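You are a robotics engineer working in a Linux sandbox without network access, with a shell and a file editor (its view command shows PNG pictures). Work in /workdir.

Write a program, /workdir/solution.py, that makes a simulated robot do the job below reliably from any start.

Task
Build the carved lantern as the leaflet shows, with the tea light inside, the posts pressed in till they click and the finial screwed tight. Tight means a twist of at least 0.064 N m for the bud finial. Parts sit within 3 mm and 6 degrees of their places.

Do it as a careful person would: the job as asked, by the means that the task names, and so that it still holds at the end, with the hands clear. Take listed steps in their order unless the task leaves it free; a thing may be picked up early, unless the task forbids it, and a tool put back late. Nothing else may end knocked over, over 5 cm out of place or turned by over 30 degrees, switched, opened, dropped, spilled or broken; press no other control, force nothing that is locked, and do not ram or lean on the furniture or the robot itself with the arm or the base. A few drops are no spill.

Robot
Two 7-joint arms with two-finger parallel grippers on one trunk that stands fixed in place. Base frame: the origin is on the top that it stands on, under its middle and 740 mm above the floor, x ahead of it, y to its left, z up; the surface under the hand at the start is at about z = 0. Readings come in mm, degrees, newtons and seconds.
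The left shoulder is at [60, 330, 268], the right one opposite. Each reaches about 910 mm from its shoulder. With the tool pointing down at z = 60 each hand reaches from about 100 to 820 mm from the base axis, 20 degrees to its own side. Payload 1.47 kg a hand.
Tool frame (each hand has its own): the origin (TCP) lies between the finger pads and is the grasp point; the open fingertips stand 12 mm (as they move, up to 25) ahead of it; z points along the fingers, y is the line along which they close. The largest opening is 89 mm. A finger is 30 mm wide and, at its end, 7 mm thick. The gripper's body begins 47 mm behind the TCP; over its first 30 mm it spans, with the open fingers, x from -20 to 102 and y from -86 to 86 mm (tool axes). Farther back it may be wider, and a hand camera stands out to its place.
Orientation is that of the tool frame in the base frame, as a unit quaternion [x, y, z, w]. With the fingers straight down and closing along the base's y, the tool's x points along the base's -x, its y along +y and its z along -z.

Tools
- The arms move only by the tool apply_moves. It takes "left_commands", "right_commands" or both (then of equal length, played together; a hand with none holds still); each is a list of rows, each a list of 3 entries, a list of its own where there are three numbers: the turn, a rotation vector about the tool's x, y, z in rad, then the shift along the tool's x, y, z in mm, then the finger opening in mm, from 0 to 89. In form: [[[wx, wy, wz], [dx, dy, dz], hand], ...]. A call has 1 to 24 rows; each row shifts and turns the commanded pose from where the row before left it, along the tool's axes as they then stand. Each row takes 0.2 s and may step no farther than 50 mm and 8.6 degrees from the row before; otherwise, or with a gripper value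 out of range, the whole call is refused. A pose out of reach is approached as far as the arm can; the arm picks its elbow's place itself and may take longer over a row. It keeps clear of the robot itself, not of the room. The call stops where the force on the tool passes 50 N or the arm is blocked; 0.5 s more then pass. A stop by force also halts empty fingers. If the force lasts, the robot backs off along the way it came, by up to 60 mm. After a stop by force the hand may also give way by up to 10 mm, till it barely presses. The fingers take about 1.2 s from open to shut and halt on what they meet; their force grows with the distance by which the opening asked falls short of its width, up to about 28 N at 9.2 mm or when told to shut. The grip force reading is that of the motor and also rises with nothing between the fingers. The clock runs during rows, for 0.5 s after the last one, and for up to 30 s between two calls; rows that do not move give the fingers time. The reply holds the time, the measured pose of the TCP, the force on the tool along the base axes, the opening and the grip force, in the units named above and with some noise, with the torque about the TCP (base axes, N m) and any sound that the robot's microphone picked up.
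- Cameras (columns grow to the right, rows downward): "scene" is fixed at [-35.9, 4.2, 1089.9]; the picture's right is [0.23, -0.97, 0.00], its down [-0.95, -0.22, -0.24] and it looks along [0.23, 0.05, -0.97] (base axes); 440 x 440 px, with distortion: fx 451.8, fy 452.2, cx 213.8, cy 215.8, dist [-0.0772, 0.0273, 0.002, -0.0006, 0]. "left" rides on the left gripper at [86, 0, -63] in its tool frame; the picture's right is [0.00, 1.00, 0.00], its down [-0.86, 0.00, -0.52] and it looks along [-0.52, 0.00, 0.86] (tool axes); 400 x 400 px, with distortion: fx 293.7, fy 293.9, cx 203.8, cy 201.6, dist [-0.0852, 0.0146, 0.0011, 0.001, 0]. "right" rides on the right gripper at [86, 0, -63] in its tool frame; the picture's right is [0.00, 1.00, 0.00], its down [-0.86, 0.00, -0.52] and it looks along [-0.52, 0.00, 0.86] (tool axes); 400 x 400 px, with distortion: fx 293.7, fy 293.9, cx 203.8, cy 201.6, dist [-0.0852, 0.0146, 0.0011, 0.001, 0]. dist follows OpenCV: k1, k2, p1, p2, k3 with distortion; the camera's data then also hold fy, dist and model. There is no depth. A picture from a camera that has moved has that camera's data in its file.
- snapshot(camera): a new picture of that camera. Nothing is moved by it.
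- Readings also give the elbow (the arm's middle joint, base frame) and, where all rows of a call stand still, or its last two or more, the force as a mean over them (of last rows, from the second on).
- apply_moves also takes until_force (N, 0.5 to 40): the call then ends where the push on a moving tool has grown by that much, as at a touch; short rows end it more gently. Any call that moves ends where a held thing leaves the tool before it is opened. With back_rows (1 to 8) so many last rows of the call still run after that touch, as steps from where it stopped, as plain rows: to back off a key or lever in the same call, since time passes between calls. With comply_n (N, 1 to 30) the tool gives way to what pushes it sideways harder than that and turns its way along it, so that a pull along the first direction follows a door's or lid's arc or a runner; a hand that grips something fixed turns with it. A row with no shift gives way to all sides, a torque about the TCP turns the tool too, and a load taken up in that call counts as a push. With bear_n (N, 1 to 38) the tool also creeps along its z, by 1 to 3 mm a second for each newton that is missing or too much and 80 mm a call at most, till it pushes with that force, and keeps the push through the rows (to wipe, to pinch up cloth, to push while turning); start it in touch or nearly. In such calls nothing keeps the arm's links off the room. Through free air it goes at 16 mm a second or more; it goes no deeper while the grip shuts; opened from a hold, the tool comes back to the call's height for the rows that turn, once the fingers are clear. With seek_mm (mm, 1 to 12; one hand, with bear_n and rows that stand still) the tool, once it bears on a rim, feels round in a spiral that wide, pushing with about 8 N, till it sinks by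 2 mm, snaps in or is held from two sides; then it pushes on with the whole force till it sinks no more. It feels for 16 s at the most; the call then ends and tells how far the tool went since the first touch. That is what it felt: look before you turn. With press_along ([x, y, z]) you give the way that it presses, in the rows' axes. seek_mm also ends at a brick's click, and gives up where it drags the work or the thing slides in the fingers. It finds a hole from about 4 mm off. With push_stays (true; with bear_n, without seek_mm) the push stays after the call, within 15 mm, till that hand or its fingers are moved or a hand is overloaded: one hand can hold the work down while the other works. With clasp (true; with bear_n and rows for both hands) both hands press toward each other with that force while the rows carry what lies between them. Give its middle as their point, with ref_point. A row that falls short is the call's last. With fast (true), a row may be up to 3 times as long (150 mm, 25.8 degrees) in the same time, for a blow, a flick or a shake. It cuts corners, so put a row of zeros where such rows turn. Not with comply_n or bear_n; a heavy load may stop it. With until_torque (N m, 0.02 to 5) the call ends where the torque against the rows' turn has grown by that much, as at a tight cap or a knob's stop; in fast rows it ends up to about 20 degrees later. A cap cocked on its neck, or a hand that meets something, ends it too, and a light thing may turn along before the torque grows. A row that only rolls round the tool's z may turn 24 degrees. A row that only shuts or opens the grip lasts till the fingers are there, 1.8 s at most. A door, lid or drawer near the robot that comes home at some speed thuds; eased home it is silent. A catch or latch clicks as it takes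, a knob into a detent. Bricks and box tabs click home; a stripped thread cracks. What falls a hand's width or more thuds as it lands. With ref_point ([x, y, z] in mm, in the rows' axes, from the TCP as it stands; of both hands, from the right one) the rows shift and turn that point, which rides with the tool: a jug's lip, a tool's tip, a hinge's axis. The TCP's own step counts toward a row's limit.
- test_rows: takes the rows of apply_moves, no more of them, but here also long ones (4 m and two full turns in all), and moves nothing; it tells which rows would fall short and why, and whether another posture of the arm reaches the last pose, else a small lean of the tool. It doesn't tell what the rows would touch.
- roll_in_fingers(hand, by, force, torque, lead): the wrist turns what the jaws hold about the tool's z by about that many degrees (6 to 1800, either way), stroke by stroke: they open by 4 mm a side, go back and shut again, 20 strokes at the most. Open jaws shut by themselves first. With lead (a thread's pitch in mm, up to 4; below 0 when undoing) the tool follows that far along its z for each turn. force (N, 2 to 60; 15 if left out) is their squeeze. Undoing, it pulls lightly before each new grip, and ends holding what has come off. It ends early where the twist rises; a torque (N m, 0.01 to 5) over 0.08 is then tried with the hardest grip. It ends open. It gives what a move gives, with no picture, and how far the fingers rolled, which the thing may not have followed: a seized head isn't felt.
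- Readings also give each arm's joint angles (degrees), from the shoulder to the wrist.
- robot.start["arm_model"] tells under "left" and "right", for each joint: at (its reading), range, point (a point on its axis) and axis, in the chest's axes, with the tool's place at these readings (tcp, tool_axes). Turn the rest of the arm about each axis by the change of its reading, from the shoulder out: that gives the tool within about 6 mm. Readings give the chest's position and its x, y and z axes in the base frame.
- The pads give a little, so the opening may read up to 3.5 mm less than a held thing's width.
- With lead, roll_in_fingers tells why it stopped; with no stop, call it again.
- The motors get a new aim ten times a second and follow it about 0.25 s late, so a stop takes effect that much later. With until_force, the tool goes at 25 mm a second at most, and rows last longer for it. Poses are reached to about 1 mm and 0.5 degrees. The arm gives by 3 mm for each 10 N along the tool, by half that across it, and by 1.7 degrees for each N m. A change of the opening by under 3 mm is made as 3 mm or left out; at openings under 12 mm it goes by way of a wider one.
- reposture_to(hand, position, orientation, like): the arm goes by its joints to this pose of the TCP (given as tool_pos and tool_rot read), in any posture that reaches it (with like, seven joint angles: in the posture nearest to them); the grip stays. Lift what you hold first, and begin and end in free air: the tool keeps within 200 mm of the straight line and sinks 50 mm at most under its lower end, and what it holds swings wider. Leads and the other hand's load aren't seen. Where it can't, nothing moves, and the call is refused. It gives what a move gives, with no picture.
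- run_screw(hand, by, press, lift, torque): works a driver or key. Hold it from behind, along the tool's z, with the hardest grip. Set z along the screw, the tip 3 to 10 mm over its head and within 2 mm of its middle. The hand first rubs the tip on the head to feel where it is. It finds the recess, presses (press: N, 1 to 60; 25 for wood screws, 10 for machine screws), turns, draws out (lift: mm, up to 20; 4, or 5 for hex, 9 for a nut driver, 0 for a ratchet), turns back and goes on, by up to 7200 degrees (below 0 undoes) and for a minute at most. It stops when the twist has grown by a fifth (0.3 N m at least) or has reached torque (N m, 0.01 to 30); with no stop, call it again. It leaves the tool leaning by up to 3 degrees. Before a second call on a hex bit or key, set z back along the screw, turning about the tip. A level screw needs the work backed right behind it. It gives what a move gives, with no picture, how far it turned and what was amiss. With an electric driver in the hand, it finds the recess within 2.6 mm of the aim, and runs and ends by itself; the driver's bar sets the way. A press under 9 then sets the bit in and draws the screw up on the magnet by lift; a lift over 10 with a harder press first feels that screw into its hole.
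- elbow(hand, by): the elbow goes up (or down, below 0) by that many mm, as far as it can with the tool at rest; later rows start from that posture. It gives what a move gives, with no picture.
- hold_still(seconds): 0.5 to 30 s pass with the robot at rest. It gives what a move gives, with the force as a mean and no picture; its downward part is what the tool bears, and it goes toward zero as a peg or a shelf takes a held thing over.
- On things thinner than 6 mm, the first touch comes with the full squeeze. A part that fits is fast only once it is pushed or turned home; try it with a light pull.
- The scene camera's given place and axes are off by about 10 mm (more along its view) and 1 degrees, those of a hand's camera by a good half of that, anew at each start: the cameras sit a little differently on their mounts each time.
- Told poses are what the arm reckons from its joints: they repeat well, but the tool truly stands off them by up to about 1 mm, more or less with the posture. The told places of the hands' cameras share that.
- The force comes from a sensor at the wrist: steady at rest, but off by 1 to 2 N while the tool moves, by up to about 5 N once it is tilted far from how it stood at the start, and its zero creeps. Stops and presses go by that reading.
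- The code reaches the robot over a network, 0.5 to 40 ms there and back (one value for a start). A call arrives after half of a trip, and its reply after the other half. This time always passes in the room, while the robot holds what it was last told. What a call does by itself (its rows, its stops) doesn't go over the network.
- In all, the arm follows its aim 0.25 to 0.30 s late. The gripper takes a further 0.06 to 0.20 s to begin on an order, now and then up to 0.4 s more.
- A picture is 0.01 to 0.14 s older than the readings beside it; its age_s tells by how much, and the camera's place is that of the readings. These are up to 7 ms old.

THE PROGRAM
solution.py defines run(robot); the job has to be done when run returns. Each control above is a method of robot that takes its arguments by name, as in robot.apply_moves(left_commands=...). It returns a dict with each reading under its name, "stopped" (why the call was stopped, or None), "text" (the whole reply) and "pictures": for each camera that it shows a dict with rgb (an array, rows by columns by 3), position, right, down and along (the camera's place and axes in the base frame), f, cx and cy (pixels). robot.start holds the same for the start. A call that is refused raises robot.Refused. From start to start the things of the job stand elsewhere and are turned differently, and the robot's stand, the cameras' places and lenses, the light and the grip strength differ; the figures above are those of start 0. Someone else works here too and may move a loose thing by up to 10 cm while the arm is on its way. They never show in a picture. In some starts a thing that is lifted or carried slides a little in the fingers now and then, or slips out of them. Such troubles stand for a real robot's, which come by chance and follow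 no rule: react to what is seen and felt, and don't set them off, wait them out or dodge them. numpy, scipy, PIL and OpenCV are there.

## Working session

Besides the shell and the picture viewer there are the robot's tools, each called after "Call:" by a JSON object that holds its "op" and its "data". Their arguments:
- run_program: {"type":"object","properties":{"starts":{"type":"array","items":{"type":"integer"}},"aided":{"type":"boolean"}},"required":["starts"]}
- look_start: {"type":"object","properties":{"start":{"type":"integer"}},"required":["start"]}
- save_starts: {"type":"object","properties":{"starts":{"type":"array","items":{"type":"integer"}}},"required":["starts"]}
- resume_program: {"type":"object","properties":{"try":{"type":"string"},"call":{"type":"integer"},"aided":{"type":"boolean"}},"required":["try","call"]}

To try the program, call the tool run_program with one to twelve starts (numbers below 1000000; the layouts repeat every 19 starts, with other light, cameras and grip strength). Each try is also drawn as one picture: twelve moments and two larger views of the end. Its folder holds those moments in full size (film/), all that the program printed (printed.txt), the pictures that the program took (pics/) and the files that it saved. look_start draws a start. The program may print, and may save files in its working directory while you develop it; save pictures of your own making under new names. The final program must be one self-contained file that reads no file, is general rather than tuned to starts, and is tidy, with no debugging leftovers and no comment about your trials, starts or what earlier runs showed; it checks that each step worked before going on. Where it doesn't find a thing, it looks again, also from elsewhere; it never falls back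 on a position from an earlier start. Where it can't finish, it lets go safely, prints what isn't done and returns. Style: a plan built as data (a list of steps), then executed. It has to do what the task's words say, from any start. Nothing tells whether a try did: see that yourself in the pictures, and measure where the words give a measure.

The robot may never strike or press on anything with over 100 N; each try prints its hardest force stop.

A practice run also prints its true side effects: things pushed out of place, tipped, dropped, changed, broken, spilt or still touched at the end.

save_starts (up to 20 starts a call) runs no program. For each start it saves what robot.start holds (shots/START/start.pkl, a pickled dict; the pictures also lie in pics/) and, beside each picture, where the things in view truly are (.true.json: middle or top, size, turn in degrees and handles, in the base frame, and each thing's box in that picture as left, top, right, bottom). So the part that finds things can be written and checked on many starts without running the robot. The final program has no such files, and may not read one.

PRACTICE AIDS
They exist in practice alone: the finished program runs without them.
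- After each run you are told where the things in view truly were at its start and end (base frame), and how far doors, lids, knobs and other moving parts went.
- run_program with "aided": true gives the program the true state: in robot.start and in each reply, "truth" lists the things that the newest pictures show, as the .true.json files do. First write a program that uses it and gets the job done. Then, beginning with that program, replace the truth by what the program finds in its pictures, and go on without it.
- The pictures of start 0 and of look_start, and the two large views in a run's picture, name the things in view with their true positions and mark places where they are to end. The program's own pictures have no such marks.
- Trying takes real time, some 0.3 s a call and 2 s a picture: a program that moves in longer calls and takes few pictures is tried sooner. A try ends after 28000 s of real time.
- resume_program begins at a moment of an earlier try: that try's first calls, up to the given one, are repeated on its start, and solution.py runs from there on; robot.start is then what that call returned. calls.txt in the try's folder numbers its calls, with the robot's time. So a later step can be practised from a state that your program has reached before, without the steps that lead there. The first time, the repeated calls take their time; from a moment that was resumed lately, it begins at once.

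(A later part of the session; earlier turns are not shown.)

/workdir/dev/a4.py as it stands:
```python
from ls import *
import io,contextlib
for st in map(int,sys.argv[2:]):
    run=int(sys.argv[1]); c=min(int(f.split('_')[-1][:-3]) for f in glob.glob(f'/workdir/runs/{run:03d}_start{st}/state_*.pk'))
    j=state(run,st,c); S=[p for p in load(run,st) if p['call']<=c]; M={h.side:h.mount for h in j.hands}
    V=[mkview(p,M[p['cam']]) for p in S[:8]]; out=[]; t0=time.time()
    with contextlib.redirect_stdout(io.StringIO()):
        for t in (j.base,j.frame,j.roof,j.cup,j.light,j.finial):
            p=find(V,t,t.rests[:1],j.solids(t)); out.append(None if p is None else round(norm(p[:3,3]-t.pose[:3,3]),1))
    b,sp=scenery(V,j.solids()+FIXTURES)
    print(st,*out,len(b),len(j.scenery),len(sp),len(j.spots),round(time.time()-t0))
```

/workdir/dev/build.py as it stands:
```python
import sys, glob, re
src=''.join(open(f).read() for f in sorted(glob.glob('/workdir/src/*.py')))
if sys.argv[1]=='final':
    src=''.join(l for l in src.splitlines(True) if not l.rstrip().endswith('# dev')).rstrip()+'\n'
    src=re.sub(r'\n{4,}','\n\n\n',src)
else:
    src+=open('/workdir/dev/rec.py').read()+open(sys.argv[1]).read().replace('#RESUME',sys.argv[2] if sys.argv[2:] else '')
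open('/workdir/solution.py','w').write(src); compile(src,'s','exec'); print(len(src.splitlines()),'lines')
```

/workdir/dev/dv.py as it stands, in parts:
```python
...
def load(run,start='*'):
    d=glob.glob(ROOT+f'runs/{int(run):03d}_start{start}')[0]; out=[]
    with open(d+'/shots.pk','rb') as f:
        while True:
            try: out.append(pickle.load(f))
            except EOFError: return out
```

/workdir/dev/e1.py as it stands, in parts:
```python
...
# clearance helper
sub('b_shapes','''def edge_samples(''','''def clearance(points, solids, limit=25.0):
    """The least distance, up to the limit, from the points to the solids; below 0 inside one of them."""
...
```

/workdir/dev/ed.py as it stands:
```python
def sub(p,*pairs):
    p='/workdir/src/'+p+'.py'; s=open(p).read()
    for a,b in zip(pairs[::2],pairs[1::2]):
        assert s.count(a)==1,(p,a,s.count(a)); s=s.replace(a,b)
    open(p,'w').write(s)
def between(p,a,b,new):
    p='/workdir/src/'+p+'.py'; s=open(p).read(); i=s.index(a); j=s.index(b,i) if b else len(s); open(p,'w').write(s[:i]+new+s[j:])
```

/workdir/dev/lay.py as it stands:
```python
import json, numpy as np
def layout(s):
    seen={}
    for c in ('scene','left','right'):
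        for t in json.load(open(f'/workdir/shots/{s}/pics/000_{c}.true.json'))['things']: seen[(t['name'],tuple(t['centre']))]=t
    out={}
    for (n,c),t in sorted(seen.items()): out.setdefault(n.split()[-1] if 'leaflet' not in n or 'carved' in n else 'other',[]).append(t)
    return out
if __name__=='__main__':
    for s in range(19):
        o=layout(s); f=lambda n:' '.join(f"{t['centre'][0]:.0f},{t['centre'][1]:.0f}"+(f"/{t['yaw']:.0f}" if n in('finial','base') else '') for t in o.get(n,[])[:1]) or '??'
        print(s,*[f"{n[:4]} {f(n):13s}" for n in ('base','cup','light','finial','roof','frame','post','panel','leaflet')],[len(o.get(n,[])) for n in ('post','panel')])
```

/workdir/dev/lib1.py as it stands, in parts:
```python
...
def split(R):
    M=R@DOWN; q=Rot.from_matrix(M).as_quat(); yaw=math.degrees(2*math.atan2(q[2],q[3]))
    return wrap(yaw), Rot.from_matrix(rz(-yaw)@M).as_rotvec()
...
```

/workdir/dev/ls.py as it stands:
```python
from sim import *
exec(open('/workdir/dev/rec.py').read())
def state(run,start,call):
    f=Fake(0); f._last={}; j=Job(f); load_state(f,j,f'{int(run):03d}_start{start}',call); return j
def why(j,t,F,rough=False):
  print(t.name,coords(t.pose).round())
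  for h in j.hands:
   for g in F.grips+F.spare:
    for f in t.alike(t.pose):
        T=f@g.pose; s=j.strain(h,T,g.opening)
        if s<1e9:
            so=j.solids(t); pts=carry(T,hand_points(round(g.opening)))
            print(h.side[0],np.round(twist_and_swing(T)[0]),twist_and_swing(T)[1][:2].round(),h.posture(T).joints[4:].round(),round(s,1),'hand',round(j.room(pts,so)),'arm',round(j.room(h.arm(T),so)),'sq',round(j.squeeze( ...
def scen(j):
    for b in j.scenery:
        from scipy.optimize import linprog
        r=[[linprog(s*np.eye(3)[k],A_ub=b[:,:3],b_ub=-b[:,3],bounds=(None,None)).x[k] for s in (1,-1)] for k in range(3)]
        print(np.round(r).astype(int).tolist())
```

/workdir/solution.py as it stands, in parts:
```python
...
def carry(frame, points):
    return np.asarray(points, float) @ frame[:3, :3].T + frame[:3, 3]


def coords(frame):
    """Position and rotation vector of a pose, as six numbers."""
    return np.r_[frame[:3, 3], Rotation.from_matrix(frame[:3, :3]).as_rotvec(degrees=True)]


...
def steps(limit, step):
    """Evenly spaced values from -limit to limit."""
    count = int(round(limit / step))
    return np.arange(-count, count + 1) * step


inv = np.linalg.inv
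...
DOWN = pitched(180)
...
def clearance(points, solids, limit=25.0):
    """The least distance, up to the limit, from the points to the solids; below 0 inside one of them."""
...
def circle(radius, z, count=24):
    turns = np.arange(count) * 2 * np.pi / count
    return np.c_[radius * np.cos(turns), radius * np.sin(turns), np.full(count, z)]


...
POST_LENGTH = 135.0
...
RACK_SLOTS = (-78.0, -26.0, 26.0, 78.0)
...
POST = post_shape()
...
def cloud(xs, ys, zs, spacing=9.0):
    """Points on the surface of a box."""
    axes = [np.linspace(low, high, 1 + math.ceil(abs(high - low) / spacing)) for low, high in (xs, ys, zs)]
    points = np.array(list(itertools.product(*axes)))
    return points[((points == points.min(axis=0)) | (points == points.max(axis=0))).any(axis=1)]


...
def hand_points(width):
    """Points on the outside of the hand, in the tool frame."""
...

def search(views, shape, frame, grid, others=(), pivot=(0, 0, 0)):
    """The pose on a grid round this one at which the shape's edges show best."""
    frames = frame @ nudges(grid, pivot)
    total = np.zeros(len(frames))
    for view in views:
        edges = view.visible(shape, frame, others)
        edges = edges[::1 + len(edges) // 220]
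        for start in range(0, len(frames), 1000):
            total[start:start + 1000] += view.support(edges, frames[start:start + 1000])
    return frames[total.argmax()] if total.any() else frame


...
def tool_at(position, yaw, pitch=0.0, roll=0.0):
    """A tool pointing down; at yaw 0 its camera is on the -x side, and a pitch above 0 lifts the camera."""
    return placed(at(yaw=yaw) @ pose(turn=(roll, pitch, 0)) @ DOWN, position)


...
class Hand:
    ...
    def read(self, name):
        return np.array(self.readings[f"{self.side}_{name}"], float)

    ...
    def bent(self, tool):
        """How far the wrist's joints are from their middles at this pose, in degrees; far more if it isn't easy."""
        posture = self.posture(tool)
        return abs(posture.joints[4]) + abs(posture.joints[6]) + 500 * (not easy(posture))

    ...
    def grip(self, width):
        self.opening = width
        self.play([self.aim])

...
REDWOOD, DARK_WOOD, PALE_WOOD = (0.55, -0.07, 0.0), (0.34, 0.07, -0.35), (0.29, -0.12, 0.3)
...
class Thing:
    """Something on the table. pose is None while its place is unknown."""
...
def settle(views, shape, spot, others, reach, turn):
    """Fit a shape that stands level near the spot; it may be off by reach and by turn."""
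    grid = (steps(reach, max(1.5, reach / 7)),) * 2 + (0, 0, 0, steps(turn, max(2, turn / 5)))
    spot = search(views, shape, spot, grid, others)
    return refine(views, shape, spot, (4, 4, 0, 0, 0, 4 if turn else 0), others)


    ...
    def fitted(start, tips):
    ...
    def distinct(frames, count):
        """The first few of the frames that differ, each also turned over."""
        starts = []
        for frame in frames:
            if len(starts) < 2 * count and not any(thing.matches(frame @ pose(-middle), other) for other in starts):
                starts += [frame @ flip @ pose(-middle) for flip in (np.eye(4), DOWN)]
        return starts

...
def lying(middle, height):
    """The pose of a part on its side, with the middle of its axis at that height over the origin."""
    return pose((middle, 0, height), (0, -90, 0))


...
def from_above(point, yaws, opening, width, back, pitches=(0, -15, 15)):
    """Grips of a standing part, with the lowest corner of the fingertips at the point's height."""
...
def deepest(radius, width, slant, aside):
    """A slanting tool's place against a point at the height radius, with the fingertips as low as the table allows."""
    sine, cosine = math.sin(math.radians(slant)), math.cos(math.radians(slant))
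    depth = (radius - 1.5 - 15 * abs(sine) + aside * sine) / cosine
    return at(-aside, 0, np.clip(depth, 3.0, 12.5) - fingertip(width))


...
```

```bash
cd /workdir/dev; (timeout 500 python3 a4.py 30 57 2>&1 | tail -12) ; cat sim.sh; sed -n 1,40p sim.py
```

```text
57 0.9 0.0 0.0 0.0 0.0 0.0 10 10 132 132 12
#!/bin/bash
cd /workdir/dev
(python3 sim.py 0 1 2 3 4 5 6 7 8 9 > /tmp/s1.txt &  python3 sim.py 10 11 12 13 14 15 16 17 18 > /tmp/s2.txt; wait); cat /tmp/s1.txt /tmp/s2.txt | sed -E 's/(pos|pan)[LR][0-9]+(\([0-9]+\))?\*?>[LR][0-9]+(\([0-9]+\))?\*? //g'
import os; os.environ['OPENBLAS_NUM_THREADS']='1'
from dv import *
from lay import layout
import pickle
class Fake:
    Refused=Exception
    def __init__(s,st): s.start=pickle.load(open(f'/workdir/shots/{st}/start.pkl','rb'))
    def test_rows(s,**k): return {'text':''}
class Sim(Job):
    def park(s,h): h.aim=h.home
    def note(s,h,T,op,what,but):
        so=s.solids(but); s.log.append(f"{what}{h.side[0].upper()}{s.room(carry(T,hand_points(round(op))),so,99):.0f}"+(f'({h.posture(T).span:.0f})' if not 170<h.posture(T).span<560 else '')+('*' if lean_of(T@DOWN)>5 else ''))
    def take(s,h,t,g):
        h.aim=t.pose@g.pose; s.note(h,h.aim,g.opening,t.name.split()[-1][:3],t)
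        if not t.racked: s.spots.append(t.pose[:2,3])
        h.load,h.hold,h.held=t,g,inv(g.pose); t.pose=None; t.racked=False
    def set_down(s,h,goal): h.aim=goal@leaning(goal,h.hold)@h.hold.pose; s.log.append(f"[{goal[0,3]:.0f},{goal[1,3]:.0f} t{lean_of(h.aim@DOWN):.0f} arm{s.room(h.arm(h.aim),s.solids(),99):.0f}]"); s.note(h,h.aim,h.hold.opening,'>',h.load); h.load.pose=goal; h.load.racked=bool(h.load.rack) and lean_of(goal)<45; h.load=None
    def offer(s,h,sup,seat,f): h.aim=sup[0].pose@seat@h.hold.pose; s.note(h,h.aim,h.hold.width+16,'>',h.load); return 0
    def fit(s,t,f,a=0):
        h,seat,_=s.bring(t,f,s.lantern); s.join(h.load,seat); h.load=None
    def click(s): pass
    def press(s): pass
    def locate(s,*a): pass
    def tighten(s): pass
    def screw_on(s): s.bring([s.finial],FINIAL_FITTING,[s.roof])
    def survey(s): pass
def make(st):
    j=Sim(Fake(st)); j.log=[]; o=layout(st); P=lambda t,z=0,d=0: at(*t['centre'][:2],z,t['yaw']+d)
    j.base.pose=P(o['base'][0]); j.cup.pose=P(o['cup'][0]); j.light.pose=P(o['light'][0]) if 'light' in o else at(88,31)
    j.frame.pose=P(o['frame'][0]); j.roof.pose=P(o['roof'][0]); j.finial.pose=P(o['finial'][0])@j.finial.rests[0]
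    for r,sh,ps,z,n in ((j.post_rack,POST_RACK,j.posts,6,'post'),(j.panel_rack,PANEL_RACK,j.panels,4,'panel')):
        r.pose=at(*np.mean([t['centre'][:2] for t in o[n]],0)); r.shape=sh
        for p,sl in zip(ps,RACK_SLOTS): p.pose,p.racked=r.pose@at(sl,0,z),True
        j.slots[r]=[at(sl,0,z) for sl in RACK_SLOTS]
    c=o['leaflet'][0]['centre'] if 'leaflet' in o else (633,-230)
    j.scenery=solid([(c[0]-98+x,c[1]+y,z) for x,z in LEAFLET_SECTION for y in (-212,212)]).solids+block((170,450),(j.post_rack.pose[1,3]+310,900),(0,28)).solids
    x0,y0=j.post_rack.pose[:2,3]; j.scenery+=block((min(717,x0+391),2000),(-2000,2000),(0,2000)).solids+solid([(x0+52+x,y0-1020+y,z) for x,z in LEAFLET_SECTION for y in (-212,212)]).solids+block((50,x0),(y0-1200,y0-810),(0,28)).solids
    ymat=j.post_rack.pose[1,3]+270
    for q in CELLS[::10,::10].reshape(-1,2):
        if abs(q[0]-340)<190 and abs(q[1])<520 and q[1]<ymat-50 and j.room(np.array([[*q,3.]]),j.solids(),99)>55: j.spots.append(q)
```

```bash
cd /workdir; python3 dev/build.py final; awk 'length>125{print FILENAME": "FNR": "length}' solution.py; grep -n "print(" solution.py; grep -n -i "dev\b\|debug\|trial\|earlier\|start " solution.py | head -30; python3 -m pyflakes solution.py 2>&1 | head
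```

```text
2015 lines
solution.py: 1668: 131
solution.py: 1733: 132
1999:            print(f"Trying again to {step.text}: {trouble}.")
2011:            print(f"Stopped: {trouble}. Not done: {'; '.join(left.text for left in plan[number:])}.")
2014:        print("The lantern is built.")
172:    return np.c_[start + shares * (end - start), np.tile(tail, (count, 1))]
451:        for start in range(0, len(frames), 1000):
452:            total[start:start + 1000] += view.support(edges, frames[start:start + 1000])
461:    start = (frame if prior is None else prior) @ centre
466:        return start @ pose(values[:3], values[3:]) @ inv(centre)
689:            part, start = poses[first:first + 24], self.aim
728:        start = self.aim if start is None else start
732:        return [placed(start @ pose(turn=turn * k / count), start[:3, 3] + shift * k / count)
737:        start = self.aim if start is None else start
1042:    fits = [fitted(start, True) for start in distinct(frames, 6)] + [fitted(start, False) for start in distinct(level, 3)]
1334:# A hand takes the thing from the pose start by the grip, and puts it at the pose goal.
1335:Carry = namedtuple("Carry", "hand thing grip start goal final")
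1406:        solids, chosen, start = self.solids(thing), [], (self.busy.aim if thing.pose is None else thing.pose)[:2, 3]
1526:            start = view.tool @ pose(slide * unit(view.tool[2, :3] * (-1, 0, -1)))
1527:            start = search([view], shape, start, (steps(5, 1), 0, steps(8, 1), 0, steps(18 * tips, 1.5), 0))
python3.13: No module named pyflakes
```

```bash
cd /workdir; awk 'length>120{print FNR": "length": "$0}' solution.py; python3 - <<'E'
import ast,re
src=open('/workdir/solution.py').read(); t=ast.parse(src)
names=set()
for n in ast.walk(t):
    if isinstance(n,(ast.FunctionDef,ast.ClassDef)): names.add(n.name)
for n in t.body:
    if isinstance(n,ast.Assign):
        for x in ast.walk(n.targets[0]):
            if isinstance(x,ast.Name): names.add(x.id)
for n in sorted(names):
    if len(re.findall(r'\b'+n+r'\b',src))<2: print('unused',n)
# unused args / locals
for f in ast.walk(t):
    if isinstance(f,ast.FunctionDef):
        loads={x.id for x in ast.walk(f) if isinstance(x,ast.Name) and isinstance(x.ctx,ast.Load)}
        for a in f.args.args:
            if a.arg not in loads and a.arg!='self': print('arg',f.name,a.arg)
        for x in ast.walk(f):
            if isinstance(x,ast.Name) and isinstance(x.ctx,ast.Store) and x.id not in loads and x.id!='_': print('local',f.name,x.id)
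E
grep -n "prior" solution.py
```

```text
292: 124: WRIST = np.vstack([circle(50, y, 16)[:, (0, 2, 1)] for y in steps(80, 16)] + [cloud((-116, -40), (-44, 44), (-45, 50), 18)])
670: 121:         return carry(tool, np.vstack([hand_points(round(self.width)), carry(self.held, self.load.shape.edges[::3, :3])]))
759: 124:         """Go up to the height and across to the place over the goal, keeping the elbow up. Returns whether it got there."""
981: 122:     """Two maps of the picture: the odds, from 1 to -1, that it shows the thing, and the height of what is known there."""
1025: 122:         grid = (steps(6, 3), steps(6, 3), steps(6 if tips else 21, 3), *2 * [tilts if tips else 0], tilts if turns else 0)
1042: 122:     fits = [fitted(start, True) for start in distinct(frames, 6)] + [fitted(start, False) for start in distinct(level, 3)]
1183: 122:         self.posts = [Thing("post", POST, REDWOOD, 90, (lying(POST_LENGTH / 2, 11),), self.post_rack) for _ in RACK_SLOTS]
1269: 122:             spot = search(views[:1], shape, self.base.pose, (steps(114, 3), steps(114, 3), 0, 0, 0, steps(45, 3)), others)
1488: 125:         hang = max(tool[2, 3] - points(tool)[:, 2].min() for tool in (hand.aim, goal) for points in (hand.outline, hand.arm))
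1668: 131:         goal = min(goals, key=lambda goal: taker.bent(goal) - 30 * clearance(carry(goal, hand_points(grip.opening)), fingers, 8.0))
1733: 132:     return [grip._replace(pose=DOWN @ grip.pose) for grip in from_above((0, 0, -z), [0], opening, width, 55, (0, -20, 20, -45, 45))]
1746: 122:         return tool_at((0, 0, z), 0, pitch) @ deepest(radius, width, slant, math.copysign(5.0, slant) * (abs(slant) > 15))
unused run
456:def refine(views, shape, frame, slack, others=(), pivot=(0, 0, 0), prior=None):
457:    """Fit the shape's edges to the pictures. slack: how far each coordinate may be off the prior."""
461:    start = (frame if prior is None else prior) @ centre
```

```bash
cd /workdir/dev; python3 - <<'E'
from ed import *
sub('b_shapes','''WRIST = np.vstack([circle(50, y, 16)[:, (0, 2, 1)] for y in steps(80, 16)] + [cloud((-116, -40), (-44, 44), (-45, 50), 18)])''',
'''WRIST = np.vstack([circle(50, y, 16)[:, (0, 2, 1)] for y in steps(80, 16)]
                  + [cloud((-116, -40), (-44, 44), (-45, 50), 18)])''')
sub('c_view','others=(), pivot=(0, 0, 0), prior=None):','others=(), pivot=(0, 0, 0)):',
'how far each coordinate may be off the prior.','how far each coordinate of the pose may be off.',
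'''    start = (frame if prior is None else prior) @ centre
    state = coords(inv(start) @ frame @ centre)
    state[slack == 0] = 0
''','''    start, state = frame @ centre, np.zeros(6)
''')
sub('d_hand','''        return carry(tool, np.vstack([hand_points(round(self.width)), carry(self.held, self.load.shape.edges[::3, :3])]))
''','''        load = carry(self.held, self.load.shape.edges[::3, :3])
        return carry(tool, np.vstack([hand_points(round(self.width)), load]))
''','"""Go up to the height and across to the place over the goal, keeping the elbow up. Returns whether it got there."""',
'"""Go up to the height and over the goal, keeping the elbow up. Returns whether it got there."""')
sub('e_find','"""Two maps of the picture: the odds, from 1 to -1, that it shows the thing, and the height of what is known there."""',
'"""Two maps of the picture: the odds, from 1 to -1, that it shows the thing; and the height of what is known."""',
'''        grid = (steps(6, 3), steps(6, 3), steps(6 if tips else 21, 3), *2 * [tilts if tips else 0], tilts if turns else 0)
''','''        tilt, turn = tilts if tips else 0, tilts if turns else 0
        grid = (steps(6, 3), steps(6, 3), steps(6 if tips else 21, 3), tilt, tilt, turn)
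''','''    fits = [fitted(start, True) for start in distinct(frames, 6)] + [fitted(start, False) for start in distinct(level, 3)]
''','''    fits = [fitted(start, True) for start in distinct(frames, 6)]
    fits += [fitted(start, False) for start in distinct(level, 3)]
''')
sub('g_bench','''        self.posts = [Thing("post", POST, REDWOOD, 90, (lying(POST_LENGTH / 2, 11),), self.post_rack) for _ in RACK_SLOTS]
''','''        self.posts = [Thing("post", POST, REDWOOD, 90, (lying(POST_LENGTH / 2, 11),), self.post_rack)
                      for _ in RACK_SLOTS]
''','''            spot = search(views[:1], shape, self.base.pose, (steps(114, 3), steps(114, 3), 0, 0, 0, steps(45, 3)), others)
            fit = settle(views, shape, spot, others, 4, 4)
''','''            grid = (steps(114, 3), steps(114, 3), 0, 0, 0, steps(45, 3))
            fit = settle(views, shape, search(views[:1], shape, self.base.pose, grid, others), others, 4, 4)
''')
sub('h_job','''        hang = max(tool[2, 3] - points(tool)[:, 2].min() for tool in (hand.aim, goal) for points in (hand.outline, hand.arm))
''','''        hang = max(tool[2, 3] - points(tool)[:, 2].min()
                   for tool in (hand.aim, goal) for points in (hand.outline, hand.arm))
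''','''        goal = min(goals, key=lambda goal: taker.bent(goal) - 30 * clearance(carry(goal, hand_points(grip.opening)), fingers, 8.0))
''','''        goal = min(goals, key=lambda tool: taker.bent(tool)
                   - 30 * clearance(carry(tool, hand_points(grip.opening)), fingers, 8.0))
''')
sub('i_job','''    return [grip._replace(pose=DOWN @ grip.pose) for grip in from_above((0, 0, -z), [0], opening, width, 55, (0, -20, 20, -45, 45))]
''','''    grips = from_above((0, 0, -z), [0], opening, width, 55, (0, -20, 20, -45, 45))
    return [grip._replace(pose=DOWN @ grip.pose) for grip in grips]
''','''        return tool_at((0, 0, z), 0, pitch) @ deepest(radius, width, slant, math.copysign(5.0, slant) * (abs(slant) > 15))
''','''        aside = math.copysign(5.0, slant) * (abs(slant) > 15)
        return tool_at((0, 0, z), 0, pitch) @ deepest(radius, width, slant, aside)
''')
E
grep -n "prior" *.py | head; cd ..; python3 dev/build.py final; awk 'length>120{print FNR": "length": "$0}' solution.py; cd dev; timeout 300 python3 a4.py 30 57 | tail -3; timeout 200 python3 sim.py 3 | cut -c1-300
```

```text
2022 lines
57 0.9 0.0 0.0 0.0 0.0 0.0 10 10 132 132 12
3 17s cupL21>L5 ligL16>L6 finL11* [510,390 t52 arm56]>L24* posL18>L25 posL59>L40 posL17>L11 posR55(562)>R11 panR5>R16 panL32>L16 panL5>L16 panR53>R16 fraR60>R20 rooL79>L40 finL22>L11
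```

Call:
{"op": "run_program", "data": {"starts": [119,120,121,122,123,124,125,126,127,128,129,130]}}

```text
start 119: the program ran to its end; ended at 1116 s after 614 calls; force stops 0; side effects: none; picture: runs/034_start119/film.png
truly, at the start (base frame, mm): lantern base middle [228.0, -28.0, 13.0], turned 10.0 degrees; brass candle cup middle [453.0, -9.0, 9.0], turned 43.0 degrees; pierced panel middle [281.0, -190.0, 57.0], turned -90.0 degrees; pierced panel middle [333.0, -190.0, 57.0], turned -90.0 degrees; pierced panel middle [385.0, -190.0, 57.0], turned -90.0 degrees; pierced panel middle [437.0, -190.0, 57.0], turned -90.0 degrees; top frame middle [221.0, -362.0, 7.0], turned -114.0 degrees; lantern roof middle [362.0, 250.0, 39.0], turned 63.0 degrees; grooved post middle [281.0, 110.0, 74.0], turned -90.0 degrees; grooved post middle [333.0, 110.0, 74.0], turned -90.0 degrees; grooved post middle [385.0, 110.0, 74.0], turned -90.0 degrees; grooved post middle [437.0, 110.0, 74.0], turned -90.0 degrees; bud finial middle [361.0, -66.0, 15.0], turned -17.0 degrees; carved lantern leaflet middle [614.0, -19.0, 133.0], turned -89.0 degrees; round petal middle [469.0, 438.0, 10.0], turned 89.0 degrees; round petal middle [404.0, 438.0, 10.0], turned -89.0 degrees
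truly, at the end (base frame, mm): lantern base middle [228.0, -29.0, 13.0], turned 10.0 degrees; lantern roof middle [228.0, -30.0, 179.0], turned 8.0 degrees; bud finial middle [228.0, -30.0, 229.0], turned 128.0 degrees
Trying again to put the tea light in the cup: the tea light is not where it was.
The lantern is built.

start 120: the program ran to its end; ended at 1081 s after 596 calls; force stops 0; side effects: none; picture: runs/034_start120/film.png
truly, at the start (base frame, mm): lantern base middle [272.0, 19.0, 13.0], turned -125.0 degrees; brass candle cup middle [416.0, 43.0, 9.0], turned 77.0 degrees; battery tea light middle [451.0, -68.0, 19.0], turned -179.0 degrees; pierced panel middle [231.0, -140.0, 57.0], turned -90.0 degrees; pierced panel middle [283.0, -140.0, 57.0], turned -90.0 degrees; pierced panel middle [335.0, -140.0, 57.0], turned -90.0 degrees; pierced panel middle [387.0, -140.0, 57.0], turned -90.0 degrees; top frame middle [432.0, -294.0, 7.0], turned -85.0 degrees; lantern roof middle [254.0, 346.0, 39.0], turned 52.0 degrees; grooved post middle [231.0, 160.0, 74.0], turned -90.0 degrees; grooved post middle [283.0, 160.0, 74.0], turned -90.0 degrees; grooved post middle [335.0, 160.0, 74.0], turned -90.0 degrees; grooved post middle [387.0, 160.0, 74.0], turned -90.0 degrees; bud finial middle [119.0, 94.0, 15.0], turned 137.0 degrees; carved lantern leaflet middle [583.0, 20.0, 133.0], turned -90.0 degrees; round petal middle [419.0, 488.0, 10.0], turned 89.0 degrees
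truly, at the end (base frame, mm): lantern base middle [272.0, 18.0, 13.0], turned -127.0 degrees; pierced panel middle [235.0, 44.0, 79.0], turned -127.0 degrees; lantern roof middle [272.0, 18.0, 179.0], turned 52.0 degrees; grooved post middle [262.0, 82.0, 78.0], turned -127.0 degrees; grooved post middle [208.0, 8.0, 78.0], turned -126.0 degrees; grooved post middle [336.0, 27.0, 78.0], turned -127.0 degrees; bud finial middle [272.0, 18.0, 229.0], turned 104.0 degrees; hip piece middle [-8.0, -772.0, 12.0], turned -96.0 degrees; upper tail piece middle [-13.0, -660.0, 12.0], turned -85.0 degrees; chest piece middle [-15.0, -892.0, 12.0], turned -82.0 degrees
The lantern is built.

start 121: the program ran to its end; ended at 1082 s after 595 calls; force stops 0; side effects: none; picture: runs/034_start121/film.png
truly, at the start (base frame, mm): lantern base middle [244.0, 18.0, 13.0], turned -91.0 degrees; brass candle cup middle [411.0, 61.0, 9.0], turned 94.0 degrees; battery tea light middle [433.0, -9.0, 19.0], turned 100.0 degrees; pierced panel middle [231.0, -140.0, 57.0], turned -90.0 degrees; pierced panel middle [283.0, -140.0, 57.0], turned -90.0 degrees; pierced panel middle [335.0, -140.0, 57.0], turned -90.0 degrees; pierced panel middle [387.0, -140.0, 57.0], turned -90.0 degrees; top frame middle [272.0, -317.0, 7.0], turned 17.0 degrees; lantern roof middle [277.0, 316.0, 39.0], turned 139.0 degrees; grooved post middle [231.0, 160.0, 74.0], turned -90.0 degrees; grooved post middle [283.0, 160.0, 74.0], turned -90.0 degrees; grooved post middle [335.0, 160.0, 74.0], turned -90.0 degrees; grooved post middle [387.0, 160.0, 74.0], turned -90.0 degrees; bud finial middle [433.0, 254.0, 15.0], turned -38.0 degrees; carved lantern leaflet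 middle [583.0, 20.0, 133.0], turned -90.0 degrees; round petal middle [419.0, 488.0, 10.0], turned 89.0 degrees
truly, at the end (base frame, mm): lantern base middle [245.0, 18.0, 13.0], turned -92.0 degrees; brass candle cup middle [246.0, 17.0, 29.0], turned 75.0 degrees; battery tea light middle [246.0, 18.0, 49.0], turned 99.0 degrees; pierced panel middle [246.0, 63.0, 79.0], turned -2.0 degrees; pierced panel middle [291.0, 16.0, 79.0], turned -92.0 degrees; pierced panel middle [199.0, 19.0, 79.0], turned -92.0 degrees; pierced panel middle [243.0, -28.0, 79.0], turned 178.0 degrees; top frame middle [246.0, 18.0, 141.0], turned -2.0 degrees; lantern roof middle [246.0, 18.0, 179.0], turned 87.0 degrees; grooved post middle [290.0, -30.0, 78.0], turned -92.0 degrees; grooved post middle [293.0, 62.0, 78.0], turned -92.0 degrees; grooved post middle [201.0, 65.0, 78.0], turned 178.0 degrees; grooved post middle [198.0, -27.0, 78.0], turned 178.0 degrees; bud finial middle [246.0, 18.0, 229.0], turned 158.0 degrees; hip piece middle [-8.0, -772.0, 12.0], turned -96.0 degrees; upper tail piece middle [-13.0, -660.0, 12.0], turned -85.0 degrees
The lantern is built.

start 122: the program ran to its end; ended at 1118 s after 586 calls; force stops 0; side effects: none; picture: runs/034_start122/film.png
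truly, at the start (base frame, mm): lantern base middle [239.0, -116.0, 13.0], turned 148.0 degrees; brass candle cup middle [426.0, 95.0, 9.0], turned 119.0 degrees; battery tea light middle [340.0, -456.0, 19.0], turned -144.0 degrees; pierced panel middle [281.0, -290.0, 57.0], turned -90.0 degrees; pierced panel middle [333.0, -290.0, 57.0], turned -90.0 degrees; pierced panel middle [385.0, -290.0, 57.0], turned -90.0 degrees; pierced panel middle [437.0, -290.0, 57.0], turned -90.0 degrees; top frame middle [198.0, -440.0, 7.0], turned -26.0 degrees; lantern roof middle [249.0, 174.0, 39.0], turned -74.0 degrees; grooved post middle [281.0, 10.0, 74.0], turned -90.0 degrees; grooved post middle [333.0, 10.0, 74.0], turned -90.0 degrees; grooved post middle [385.0, 10.0, 74.0], turned -90.0 degrees; grooved post middle [437.0, 10.0, 74.0], turned -90.0 degrees; bud finial middle [431.0, 217.0, 15.0], turned 12.0 degrees; carved lantern leaflet middle [633.0, -130.0, 133.0], turned -90.0 degrees; round petal middle [469.0, 338.0, 10.0], turned 89.0 degrees
truly, at the end (base frame, mm): lantern base middle [241.0, -116.0, 13.0], turned 147.0 degrees; brass candle cup middle [241.0, -116.0, 29.0], turned -3.0 degrees; battery tea light middle [241.0, -116.0, 49.0], turned -71.0 degrees; pierced panel middle [215.0, -154.0, 79.0], turned -32.0 degrees; pierced panel middle [266.0, -77.0, 79.0], turned 147.0 degrees; pierced panel middle [280.0, -141.0, 79.0], turned -123.0 degrees; pierced panel middle [202.0, -91.0, 79.0], turned -122.0 degrees; top frame middle [240.0, -115.0, 141.0], turned 57.0 degrees; lantern roof middle [240.0, -115.0, 179.0], turned -124.0 degrees; grooved post middle [227.0, -52.0, 78.0], turned -33.0 degrees; grooved post middle [304.0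, -102.0, 78.0], turned -122.0 degrees; grooved post middle [255.0, -179.0, 78.0], turned 147.0 degrees; grooved post middle [177.0, -130.0, 78.0], turned 148.0 degrees; bud finial middle [240.0, -115.0, 229.0], turned 89.0 degrees
The lantern is built.

start 123: the program ran to its end; ended at 1202 s after 646 calls; force stops 0; side effects: none; picture: runs/034_start123/film.png
truly, at the start (base frame, mm): lantern base middle [294.0, 63.0, 13.0], turned -89.0 degrees; brass candle cup middle [130.0, -80.0, 9.0], turned 52.0 degrees; battery tea light middle [406.0, 49.0, 19.0], turned 75.0 degrees; pierced panel middle [231.0, -140.0, 57.0], turned -90.0 degrees; pierced panel middle [283.0, -140.0, 57.0], turned -90.0 degrees; pierced panel middle [335.0, -140.0, 57.0], turned -90.0 degrees; pierced panel middle [387.0, -140.0, 57.0], turned -90.0 degrees; top frame middle [372.0, -333.0, 7.0], turned -131.0 degrees; lantern roof middle [345.0, 331.0, 39.0], turned -47.0 degrees; grooved post middle [231.0, 160.0, 74.0], turned -90.0 degrees; grooved post middle [283.0, 160.0, 74.0], turned -90.0 degrees; grooved post middle [335.0, 160.0, 74.0], turned -90.0 degrees; grooved post middle [387.0, 160.0, 74.0], turned -90.0 degrees; bud finial middle [166.0, 2.0, 15.0], turned 95.0 degrees; carved lantern leaflet middle [573.0, -37.0, 133.0], turned -90.0 degrees; round petal middle [419.0, 488.0, 10.0], turned 89.0 degrees
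truly, at the end (base frame, mm): lantern base middle [295.0, 62.0, 13.0], turned -89.0 degrees; pierced panel middle [293.0, 109.0, 79.0], turned 1.0 degrees; pierced panel middle [249.0, 62.0, 79.0], turned -89.0 degrees; lantern roof middle [295.0, 63.0, 179.0], turned -91.0 degrees; grooved post middle [250.0, 16.0, 78.0], turned -179.0 degrees; grooved post middle [248.0, 108.0, 78.0], turned -179.0 degrees; grooved post middle [340.0, 109.0, 78.0], turned -89.0 degrees; bud finial middle [295.0, 63.0, 229.0], turned -14.0 degrees; hip piece middle [-8.0, -772.0, 12.0], turned -96.0 degrees; upper tail piece middle [-13.0, -660.0, 12.0], turned -85.0 degrees; chest piece middle [-15.0, -892.0, 12.0], turned -82.0 degrees
Trying again to put the cup in the base: the cup slipped out of the fingers.
The lantern is built.

start 124: the program ran to its end; ended at 1222 s after 659 calls; force stops 0; side effects: none; picture: runs/034_start124/film.png
truly, at the start (base frame, mm): lantern base middle [228.0, -11.0, 13.0], turned 65.0 degrees; brass candle cup middle [548.0, 266.0, 9.0], turned -142.0 degrees; battery tea light middle [386.0, -358.0, 19.0], turned 150.0 degrees; pierced panel middle [281.0, -190.0, 57.0], turned -90.0 degrees; pierced panel middle [333.0, -190.0, 57.0], turned -90.0 degrees; pierced panel middle [385.0, -190.0, 57.0], turned -90.0 degrees; pierced panel middle [437.0, -190.0, 57.0], turned -90.0 degrees; top frame middle [196.0, -359.0, 7.0], turned -11.0 degrees; lantern roof middle [229.0, 303.0, 39.0], turned -122.0 degrees; grooved post middle [281.0, 110.0, 74.0], turned -90.0 degrees; grooved post middle [333.0, 110.0, 74.0], turned -90.0 degrees; grooved post middle [385.0, 110.0, 74.0], turned -90.0 degrees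; grooved post middle [437.0, 110.0, 74.0], turned -90.0 degrees; bud finial middle [448.0, -83.0, 15.0], turned -20.0 degrees; carved lantern leaflet middle [630.0, 5.0, 133.0], turned -89.0 degrees; round petal middle [404.0, 438.0, 10.0], turned -89.0 degrees
truly, at the end (base frame, mm): lantern base middle [230.0, -13.0, 13.0], turned 63.0 degrees; pierced panel middle [250.0, 29.0, 79.0], turned -27.0 degrees; pierced panel middle [188.0, 8.0, 79.0], turned -117.0 degrees; pierced panel middle [270.0, -34.0, 79.0], turned -117.0 degrees; top frame middle [230.0, -13.0, 141.0], turned -27.0 degrees; lantern roof middle [230.0, -13.0, 179.0], turned -119.0 degrees; grooved post middle [209.0, 49.0, 78.0], turned -117.0 degrees; grooved post middle [291.0, 8.0, 78.0], turned -117.0 degrees; grooved post middle [250.0, -75.0, 78.0], turned 153.0 degrees; grooved post middle [168.0, -33.0, 78.0], turned 153.0 degrees; bud finial middle [230.0, -13.0, 229.0], turned 147.0 degrees
Trying again to get the finial ready: the finial is not where it was.
Trying again to get the finial ready: the finial is not where it was.
The lantern is built.

start 125: the program ran to its end; ended at 1161 s after 632 calls; force stops 0; side effects: none; picture: runs/034_start125/film.png
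truly, at the start (base frame, mm): lantern base middle [232.0, -10.0, 13.0], turned -178.0 degrees; brass candle cup middle [420.0, -11.0, 9.0], turned 97.0 degrees; battery tea light middle [493.0, 92.0, 19.0], turned 125.0 degrees; pierced panel middle [281.0, -190.0, 57.0], turned -90.0 degrees; pierced panel middle [333.0, -190.0, 57.0], turned -90.0 degrees; pierced panel middle [385.0, -190.0, 57.0], turned -90.0 degrees; pierced panel middle [437.0, -190.0, 57.0], turned -90.0 degrees; top frame middle [383.0, -449.0, 7.0], turned 129.0 degrees; lantern roof middle [274.0, 297.0, 39.0], turned -61.0 degrees; grooved post middle [281.0, 110.0, 74.0], turned -90.0 degrees; grooved post middle [333.0, 110.0, 74.0], turned -90.0 degrees; grooved post middle [385.0, 110.0, 74.0], turned -90.0 degrees; grooved post middle [437.0, 110.0, 74.0], turned -90.0 degrees; bud finial middle [470.0, 189.0, 15.0], turned 28.0 degrees; carved lantern leaflet middle [633.0, -30.0, 133.0], turned -90.0 degrees; round petal middle [404.0, 438.0, 10.0], turned -89.0 degrees
truly, at the end (base frame, mm): lantern base middle [232.0, -11.0, 13.0], turned -178.0 degrees; pierced panel middle [230.0, 35.0, 79.0], turned -178.0 degrees; top frame middle [232.0, -11.0, 141.0], turned -88.0 degrees; lantern roof middle [232.0, -11.0, 179.0], turned -90.0 degrees; grooved post middle [276.0, 37.0, 78.0], turned -88.0 degrees; bud finial middle [232.0, -11.0, 229.0], turned 41.0 degrees
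Trying again to put the cup in the base: the cup slipped out of the fingers.
Trying again to put the top frame on the posts: the top frame slipped out of the fingers.
The lantern is built.

start 126: the program ran to its end; ended at 1098 s after 583 calls; force stops 0; side effects: none; picture: runs/034_start126/film.png
truly, at the start (base frame, mm): lantern base middle [248.0, 25.0, 13.0], turned -157.0 degrees; brass candle cup middle [374.0, 225.0, 9.0], turned 157.0 degrees; battery tea light middle [165.0, -151.0, 19.0], turned 159.0 degrees; pierced panel middle [283.0, -140.0, 57.0], turned -90.0 degrees; pierced panel middle [335.0, -140.0, 57.0], turned -90.0 degrees; pierced panel middle [387.0, -140.0, 57.0], turned -90.0 degrees; top frame middle [429.0, -302.0, 7.0], turned 44.0 degrees; lantern roof middle [228.0, 353.0, 39.0], turned 179.0 degrees; grooved post middle [231.0, 160.0, 74.0], turned -90.0 degrees; grooved post middle [283.0, 160.0, 74.0], turned -90.0 degrees; grooved post middle [335.0, 160.0, 74.0], turned -90.0 degrees; grooved post middle [387.0, 160.0, 74.0], turned -90.0 degrees; bud finial middle [447.0, 333.0, 15.0], turned 59.0 degrees; carved lantern leaflet middle [575.0, 47.0, 133.0], turned -92.0 degrees; round petal middle [419.0, 488.0, 10.0], turned 89.0 degrees; round petal middle [354.0, 488.0, 10.0], turned -89.0 degrees
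truly, at the end (base frame, mm): lantern base middle [248.0, 24.0, 13.0], turned -159.0 degrees; battery tea light middle [249.0, 23.0, 49.0], turned -119.0 degrees; pierced panel middle [232.0, 68.0, 79.0], turned -158.0 degrees; pierced panel middle [265.0, -18.0, 79.0], turned -159.0 degrees; lantern roof middle [248.0, 24.0, 179.0], turned 19.0 degrees; grooved post middle [274.0, 84.0, 78.0], turned -158.0 degrees; bud finial middle [248.0, 24.0, 229.0], turned 84.0 degrees; hip piece middle [-8.0, -772.0, 12.0], turned -96.0 degrees; upper tail piece middle [-13.0, -660.0, 12.0], turned -85.0 degrees; chest piece middle [-15.0, -892.0, 12.0], turned -82.0 degrees
The lantern is built.

start 127: the program ran to its end; ended at 1091 s after 595 calls; force stops 0; side effects: none; picture: runs/034_start127/film.png
truly, at the start (base frame, mm): lantern base middle [293.0, 79.0, 13.0], turned 92.0 degrees; brass candle cup middle [477.0, 37.0, 9.0], turned 86.0 degrees; battery tea light middle [137.0, 84.0, 19.0], turned 125.0 degrees; pierced panel middle [281.0, -90.0, 57.0], turned -90.0 degrees; pierced panel middle [333.0, -90.0, 57.0], turned -90.0 degrees; pierced panel middle [385.0, -90.0, 57.0], turned -90.0 degrees; pierced panel middle [437.0, -90.0, 57.0], turned -90.0 degrees; top frame middle [392.0, -266.0, 7.0], turned -45.0 degrees; lantern roof middle [254.0, 380.0, 39.0], turned -84.0 degrees; grooved post middle [281.0, 210.0, 74.0], turned -90.0 degrees; grooved post middle [333.0, 210.0, 74.0], turned -90.0 degrees; grooved post middle [385.0, 210.0, 74.0], turned -90.0 degrees; grooved post middle [437.0, 210.0, 74.0], turned -90.0 degrees; bud finial middle [406.0, 71.0, 15.0], turned -73.0 degrees; carved lantern leaflet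 middle [632.0, 58.0, 133.0], turned -90.0 degrees; round petal middle [404.0, 538.0, 10.0], turned -89.0 degrees
truly, at the end (base frame, mm): lantern base middle [294.0, 79.0, 13.0], turned 92.0 degrees; pierced panel middle [248.0, 78.0, 79.0], turned -88.0 degrees; lantern roof middle [294.0, 79.0, 179.0], turned 90.0 degrees; grooved post middle [250.0, 31.0, 78.0], turned -178.0 degrees; grooved post middle [246.0, 123.0, 78.0], turned -178.0 degrees; bud finial middle [294.0, 79.0, 229.0], turned -111.0 degrees
Trying again to put the top frame on the posts: the top frame slipped out of the fingers.
The lantern is built.

start 128: the program ran to its end; ended at 1173 s after 623 calls; force stops 0; side effects: none; picture: runs/034_start128/film.png
truly, at the start (base frame, mm): lantern base middle [290.0, -15.0, 13.0], turned -118.0 degrees; brass candle cup middle [432.0, 55.0, 9.0], turned 161.0 degrees; battery tea light middle [456.0, -40.0, 19.0], turned -98.0 degrees; pierced panel middle [281.0, -190.0, 57.0], turned -90.0 degrees; pierced panel middle [333.0, -190.0, 57.0], turned -90.0 degrees; pierced panel middle [385.0, -190.0, 57.0], turned -90.0 degrees; pierced panel middle [437.0, -190.0, 57.0], turned -90.0 degrees; top frame middle [455.0, -450.0, 7.0], turned -55.0 degrees; lantern roof middle [248.0, 263.0, 39.0], turned -141.0 degrees; grooved post middle [281.0, 110.0, 74.0], turned -90.0 degrees; grooved post middle [333.0, 110.0, 74.0], turned -90.0 degrees; grooved post middle [385.0, 110.0, 74.0], turned -90.0 degrees; grooved post middle [437.0, 110.0, 74.0], turned -90.0 degrees; bud finial middle [444.0, 200.0, 15.0], turned 133.0 degrees; carved lantern leaflet middle [633.0, -30.0, 133.0], turned -90.0 degrees
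truly, at the end (base frame, mm): lantern base middle [292.0, -15.0, 13.0], turned -118.0 degrees; battery tea light middle [292.0, -15.0, 49.0], turned 174.0 degrees; pierced panel middle [313.0, 26.0, 79.0], turned -28.0 degrees; pierced panel middle [270.0, -56.0, 79.0], turned 152.0 degrees; top frame middle [292.0, -15.0, 141.0], turned -29.0 degrees; lantern roof middle [292.0, -15.0, 179.0], turned 150.0 degrees; grooved post middle [354.0, 3.0, 78.0], turned -118.0 degrees; grooved post middle [311.0, -78.0, 78.0], turned -118.0 degrees; bud finial middle [292.0, -15.0, 229.0], turned 40.0 degrees
Trying again to put the tea light in the cup: the tea light is not where it was.
The lantern is built.

start 129: the program ran to its end; ended at 1072 s after 586 calls; force stops 0; side effects: none; picture: runs/034_start129/film.png
truly, at the start (base frame, mm): lantern base middle [358.0, 86.0, 13.0], turned -97.0 degrees; brass candle cup middle [134.0, 67.0, 9.0], turned 164.0 degrees; battery tea light middle [453.0, -217.0, 19.0], turned 81.0 degrees; pierced panel middle [281.0, -90.0, 57.0], turned -90.0 degrees; pierced panel middle [333.0, -90.0, 57.0], turned -90.0 degrees; pierced panel middle [385.0, -90.0, 57.0], turned -90.0 degrees; pierced panel middle [437.0, -90.0, 57.0], turned -90.0 degrees; top frame middle [322.0, -298.0, 7.0], turned 164.0 degrees; lantern roof middle [245.0, 408.0, 39.0], turned 67.0 degrees; grooved post middle [281.0, 210.0, 74.0], turned -90.0 degrees; grooved post middle [333.0, 210.0, 74.0], turned -90.0 degrees; grooved post middle [385.0, 210.0, 74.0], turned -90.0 degrees; grooved post middle [437.0, 210.0, 74.0], turned -90.0 degrees; bud finial middle [201.0, 158.0, 15.0], turned 58.0 degrees; carved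 lantern leaflet middle [626.0, 73.0, 133.0], turned -91.0 degrees; round petal middle [404.0, 538.0, 10.0], turned -89.0 degrees
truly, at the end (base frame, mm): lantern base middle [359.0, 85.0, 13.0], turned -99.0 degrees; pierced panel middle [314.0, 92.0, 79.0], turned -99.0 degrees; pierced panel middle [352.0, 39.0, 79.0], turned -9.0 degrees; lantern roof middle [359.0, 85.0, 179.0], turned 79.0 degrees; grooved post middle [398.0, 33.0, 78.0], turned -9.0 degrees; grooved post middle [321.0, 138.0, 78.0], turned -99.0 degrees; grooved post middle [307.0, 47.0, 78.0], turned 172.0 degrees; bud finial middle [359.0, 85.0, 229.0], turned 42.0 degrees
The lantern is built.

start 130: the program ran to its end; ended at 990 s after 543 calls; force stops 0; side effects: none; picture: runs/034_start130/film.png
truly, at the start (base frame, mm): lantern base middle [265.0, -227.0, 13.0], turned -107.0 degrees; brass candle cup middle [435.0, -220.0, 9.0], turned 153.0 degrees; pierced panel middle [281.0, -390.0, 57.0], turned -90.0 degrees; pierced panel middle [333.0, -390.0, 57.0], turned -90.0 degrees; pierced panel middle [385.0, -390.0, 57.0], turned -90.0 degrees; pierced panel middle [437.0, -390.0, 57.0], turned -90.0 degrees; top frame middle [138.0, -488.0, 7.0], turned -137.0 degrees; lantern roof middle [346.0, 71.0, 39.0], turned -99.0 degrees; grooved post middle [281.0, -90.0, 74.0], turned -90.0 degrees; grooved post middle [333.0, -90.0, 74.0], turned -90.0 degrees; grooved post middle [385.0, -90.0, 74.0], turned -90.0 degrees; grooved post middle [437.0, -90.0, 74.0], turned -90.0 degrees; bud finial middle [487.0, 99.0, 15.0], turned -167.0 degrees; carved lantern leaflet middle [626.0, -339.0, 133.0], turned -91.0 degrees; round petal middle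 [404.0, 238.0, 10.0], turned -89.0 degrees; round petal middle [339.0, 238.0, 10.0], turned -81.0 degrees
truly, at the end (base frame, mm): lantern base middle [266.0, -226.0, 13.0], turned -108.0 degrees; brass candle cup middle [266.0, -227.0, 29.0], turned 135.0 degrees; battery tea light middle [266.0, -227.0, 49.0], turned 129.0 degrees; pierced panel middle [222.0, -213.0, 79.0], turned 72.0 degrees; pierced panel middle [252.0, -270.0, 79.0], turned -18.0 degrees; top frame middle [266.0, -227.0, 141.0], turned 71.0 degrees; lantern roof middle [266.0, -227.0, 179.0], turned 160.0 degrees; grooved post middle [324.0, -197.0, 78.0], turned -108.0 degrees; grooved post middle [236.0, -168.0, 78.0], turned -108.0 degrees; grooved post middle [295.0, -284.0, 78.0], turned 162.0 degrees; grooved post middle [208.0, -256.0, 78.0], turned -18.0 degrees; bud finial middle [266.0, -227.0, 229.0], turned -20.0 degrees
The lantern is built.
```

View /workdir/runs/034_start119/film.png

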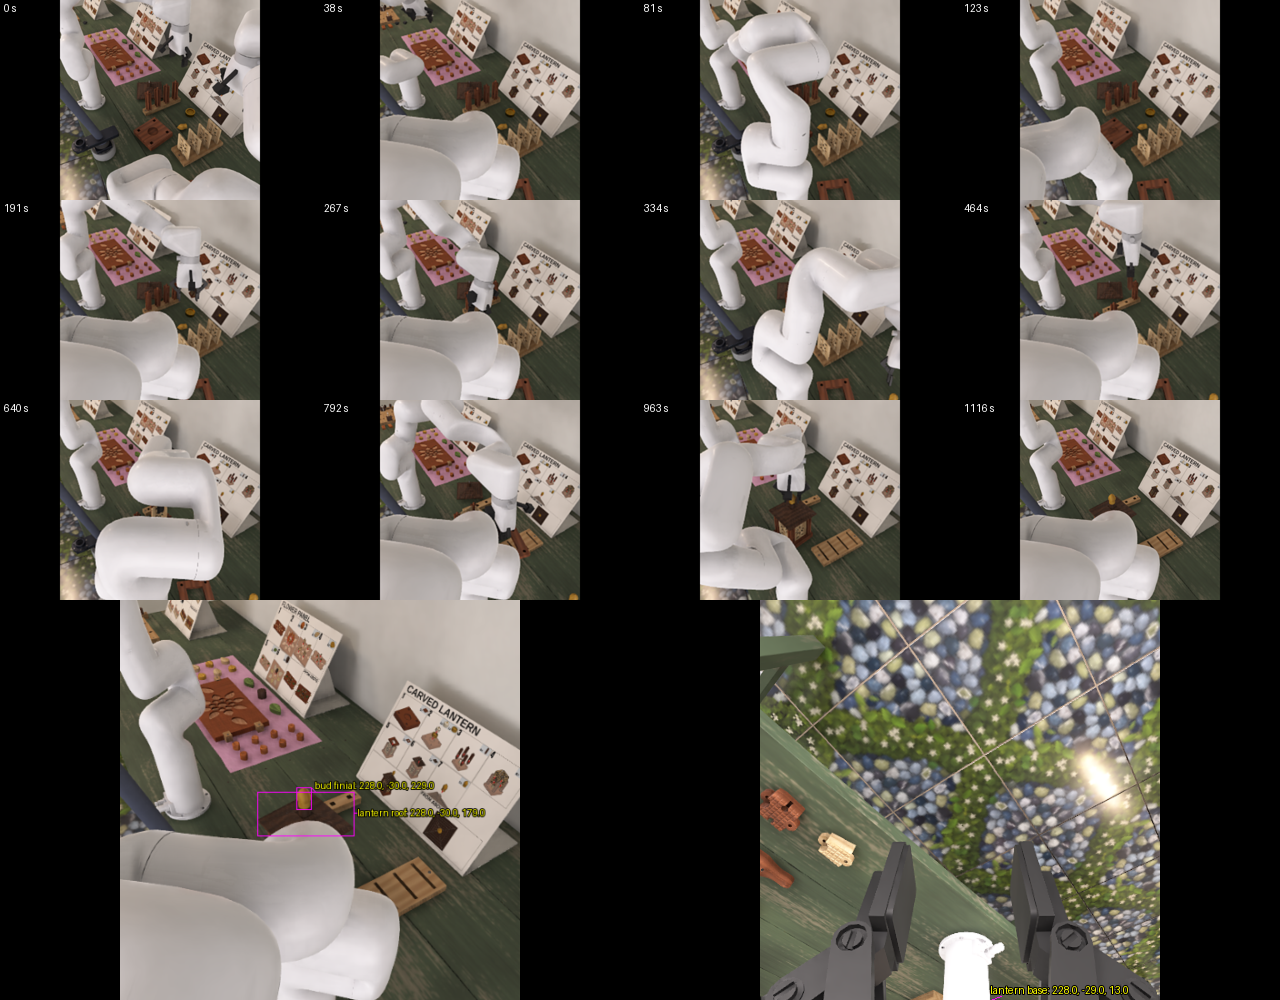

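```bash
cd /workdir; cp solution.py bak/solution_034.py; cp -r src bak/src_034; ls runs/034_start125 runs/034_start125/film; ls runs/034_start125/pics | tail -5; tail -5 runs/034_start125/calls.txt | cut -c1-200
```

```text
runs/034_start125:
calls.txt
film
film.png
pics
printed.txt
solution.py

runs/034_start125/film:
00_0s.png
01_36s.png
02_82s.png
03_122s.png
04_170s.png
05_256s.png
06_401s.png
07_555s.png
08_725s.png
09_849s.png
10_1010s.png
11_1161s.png
640_left.png
644_left.json
644_left.png
661_left.json
661_left.png
628 1155.3 s apply_moves
629 1157.7 s apply_moves
630 1158.7 s apply_moves
631 1159.4 s apply_moves
632 1161.4 s reposture_to
```

```bash
cd /workdir; cat > dev/ends.py <<'E'
import sys,glob,re,cv2,numpy as np
run=sys.argv[1]; ks=[int(a) for a in sys.argv[2].split(',')]
tiles=[]
for d in sorted(glob.glob(f'/workdir/runs/{run}_start*')):
    if sys.argv[3:] and d.split('start')[1] not in sys.argv[3:]: continue
    ps=sorted([p for p in glob.glob(d+'/pics/*.png')],key=lambda p:int(p.split('/')[-1].split('_')[0]))
    for k in ks:
        im=cv2.resize(cv2.imread(ps[k]),(260,260),interpolation=cv2.INTER_AREA); cv2.putText(im,d.split('start')[1]+f' {k}',(4,16),0,0.55,(0,255,255),2); tiles.append(im)
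n=6
while len(tiles)%n: tiles.append(tiles[0]*0)
cv2.imwrite('/workdir/out/a.png',np.vstack([np.hstack(tiles[i:i+n]) for i in range(0,len(tiles),n)]))
E
python3 dev/ends.py 034 -12,-11,-10,-9,-8,-7,-6,-5,-4,-3,-2,-1 119 125
```

```text
(no output)
```

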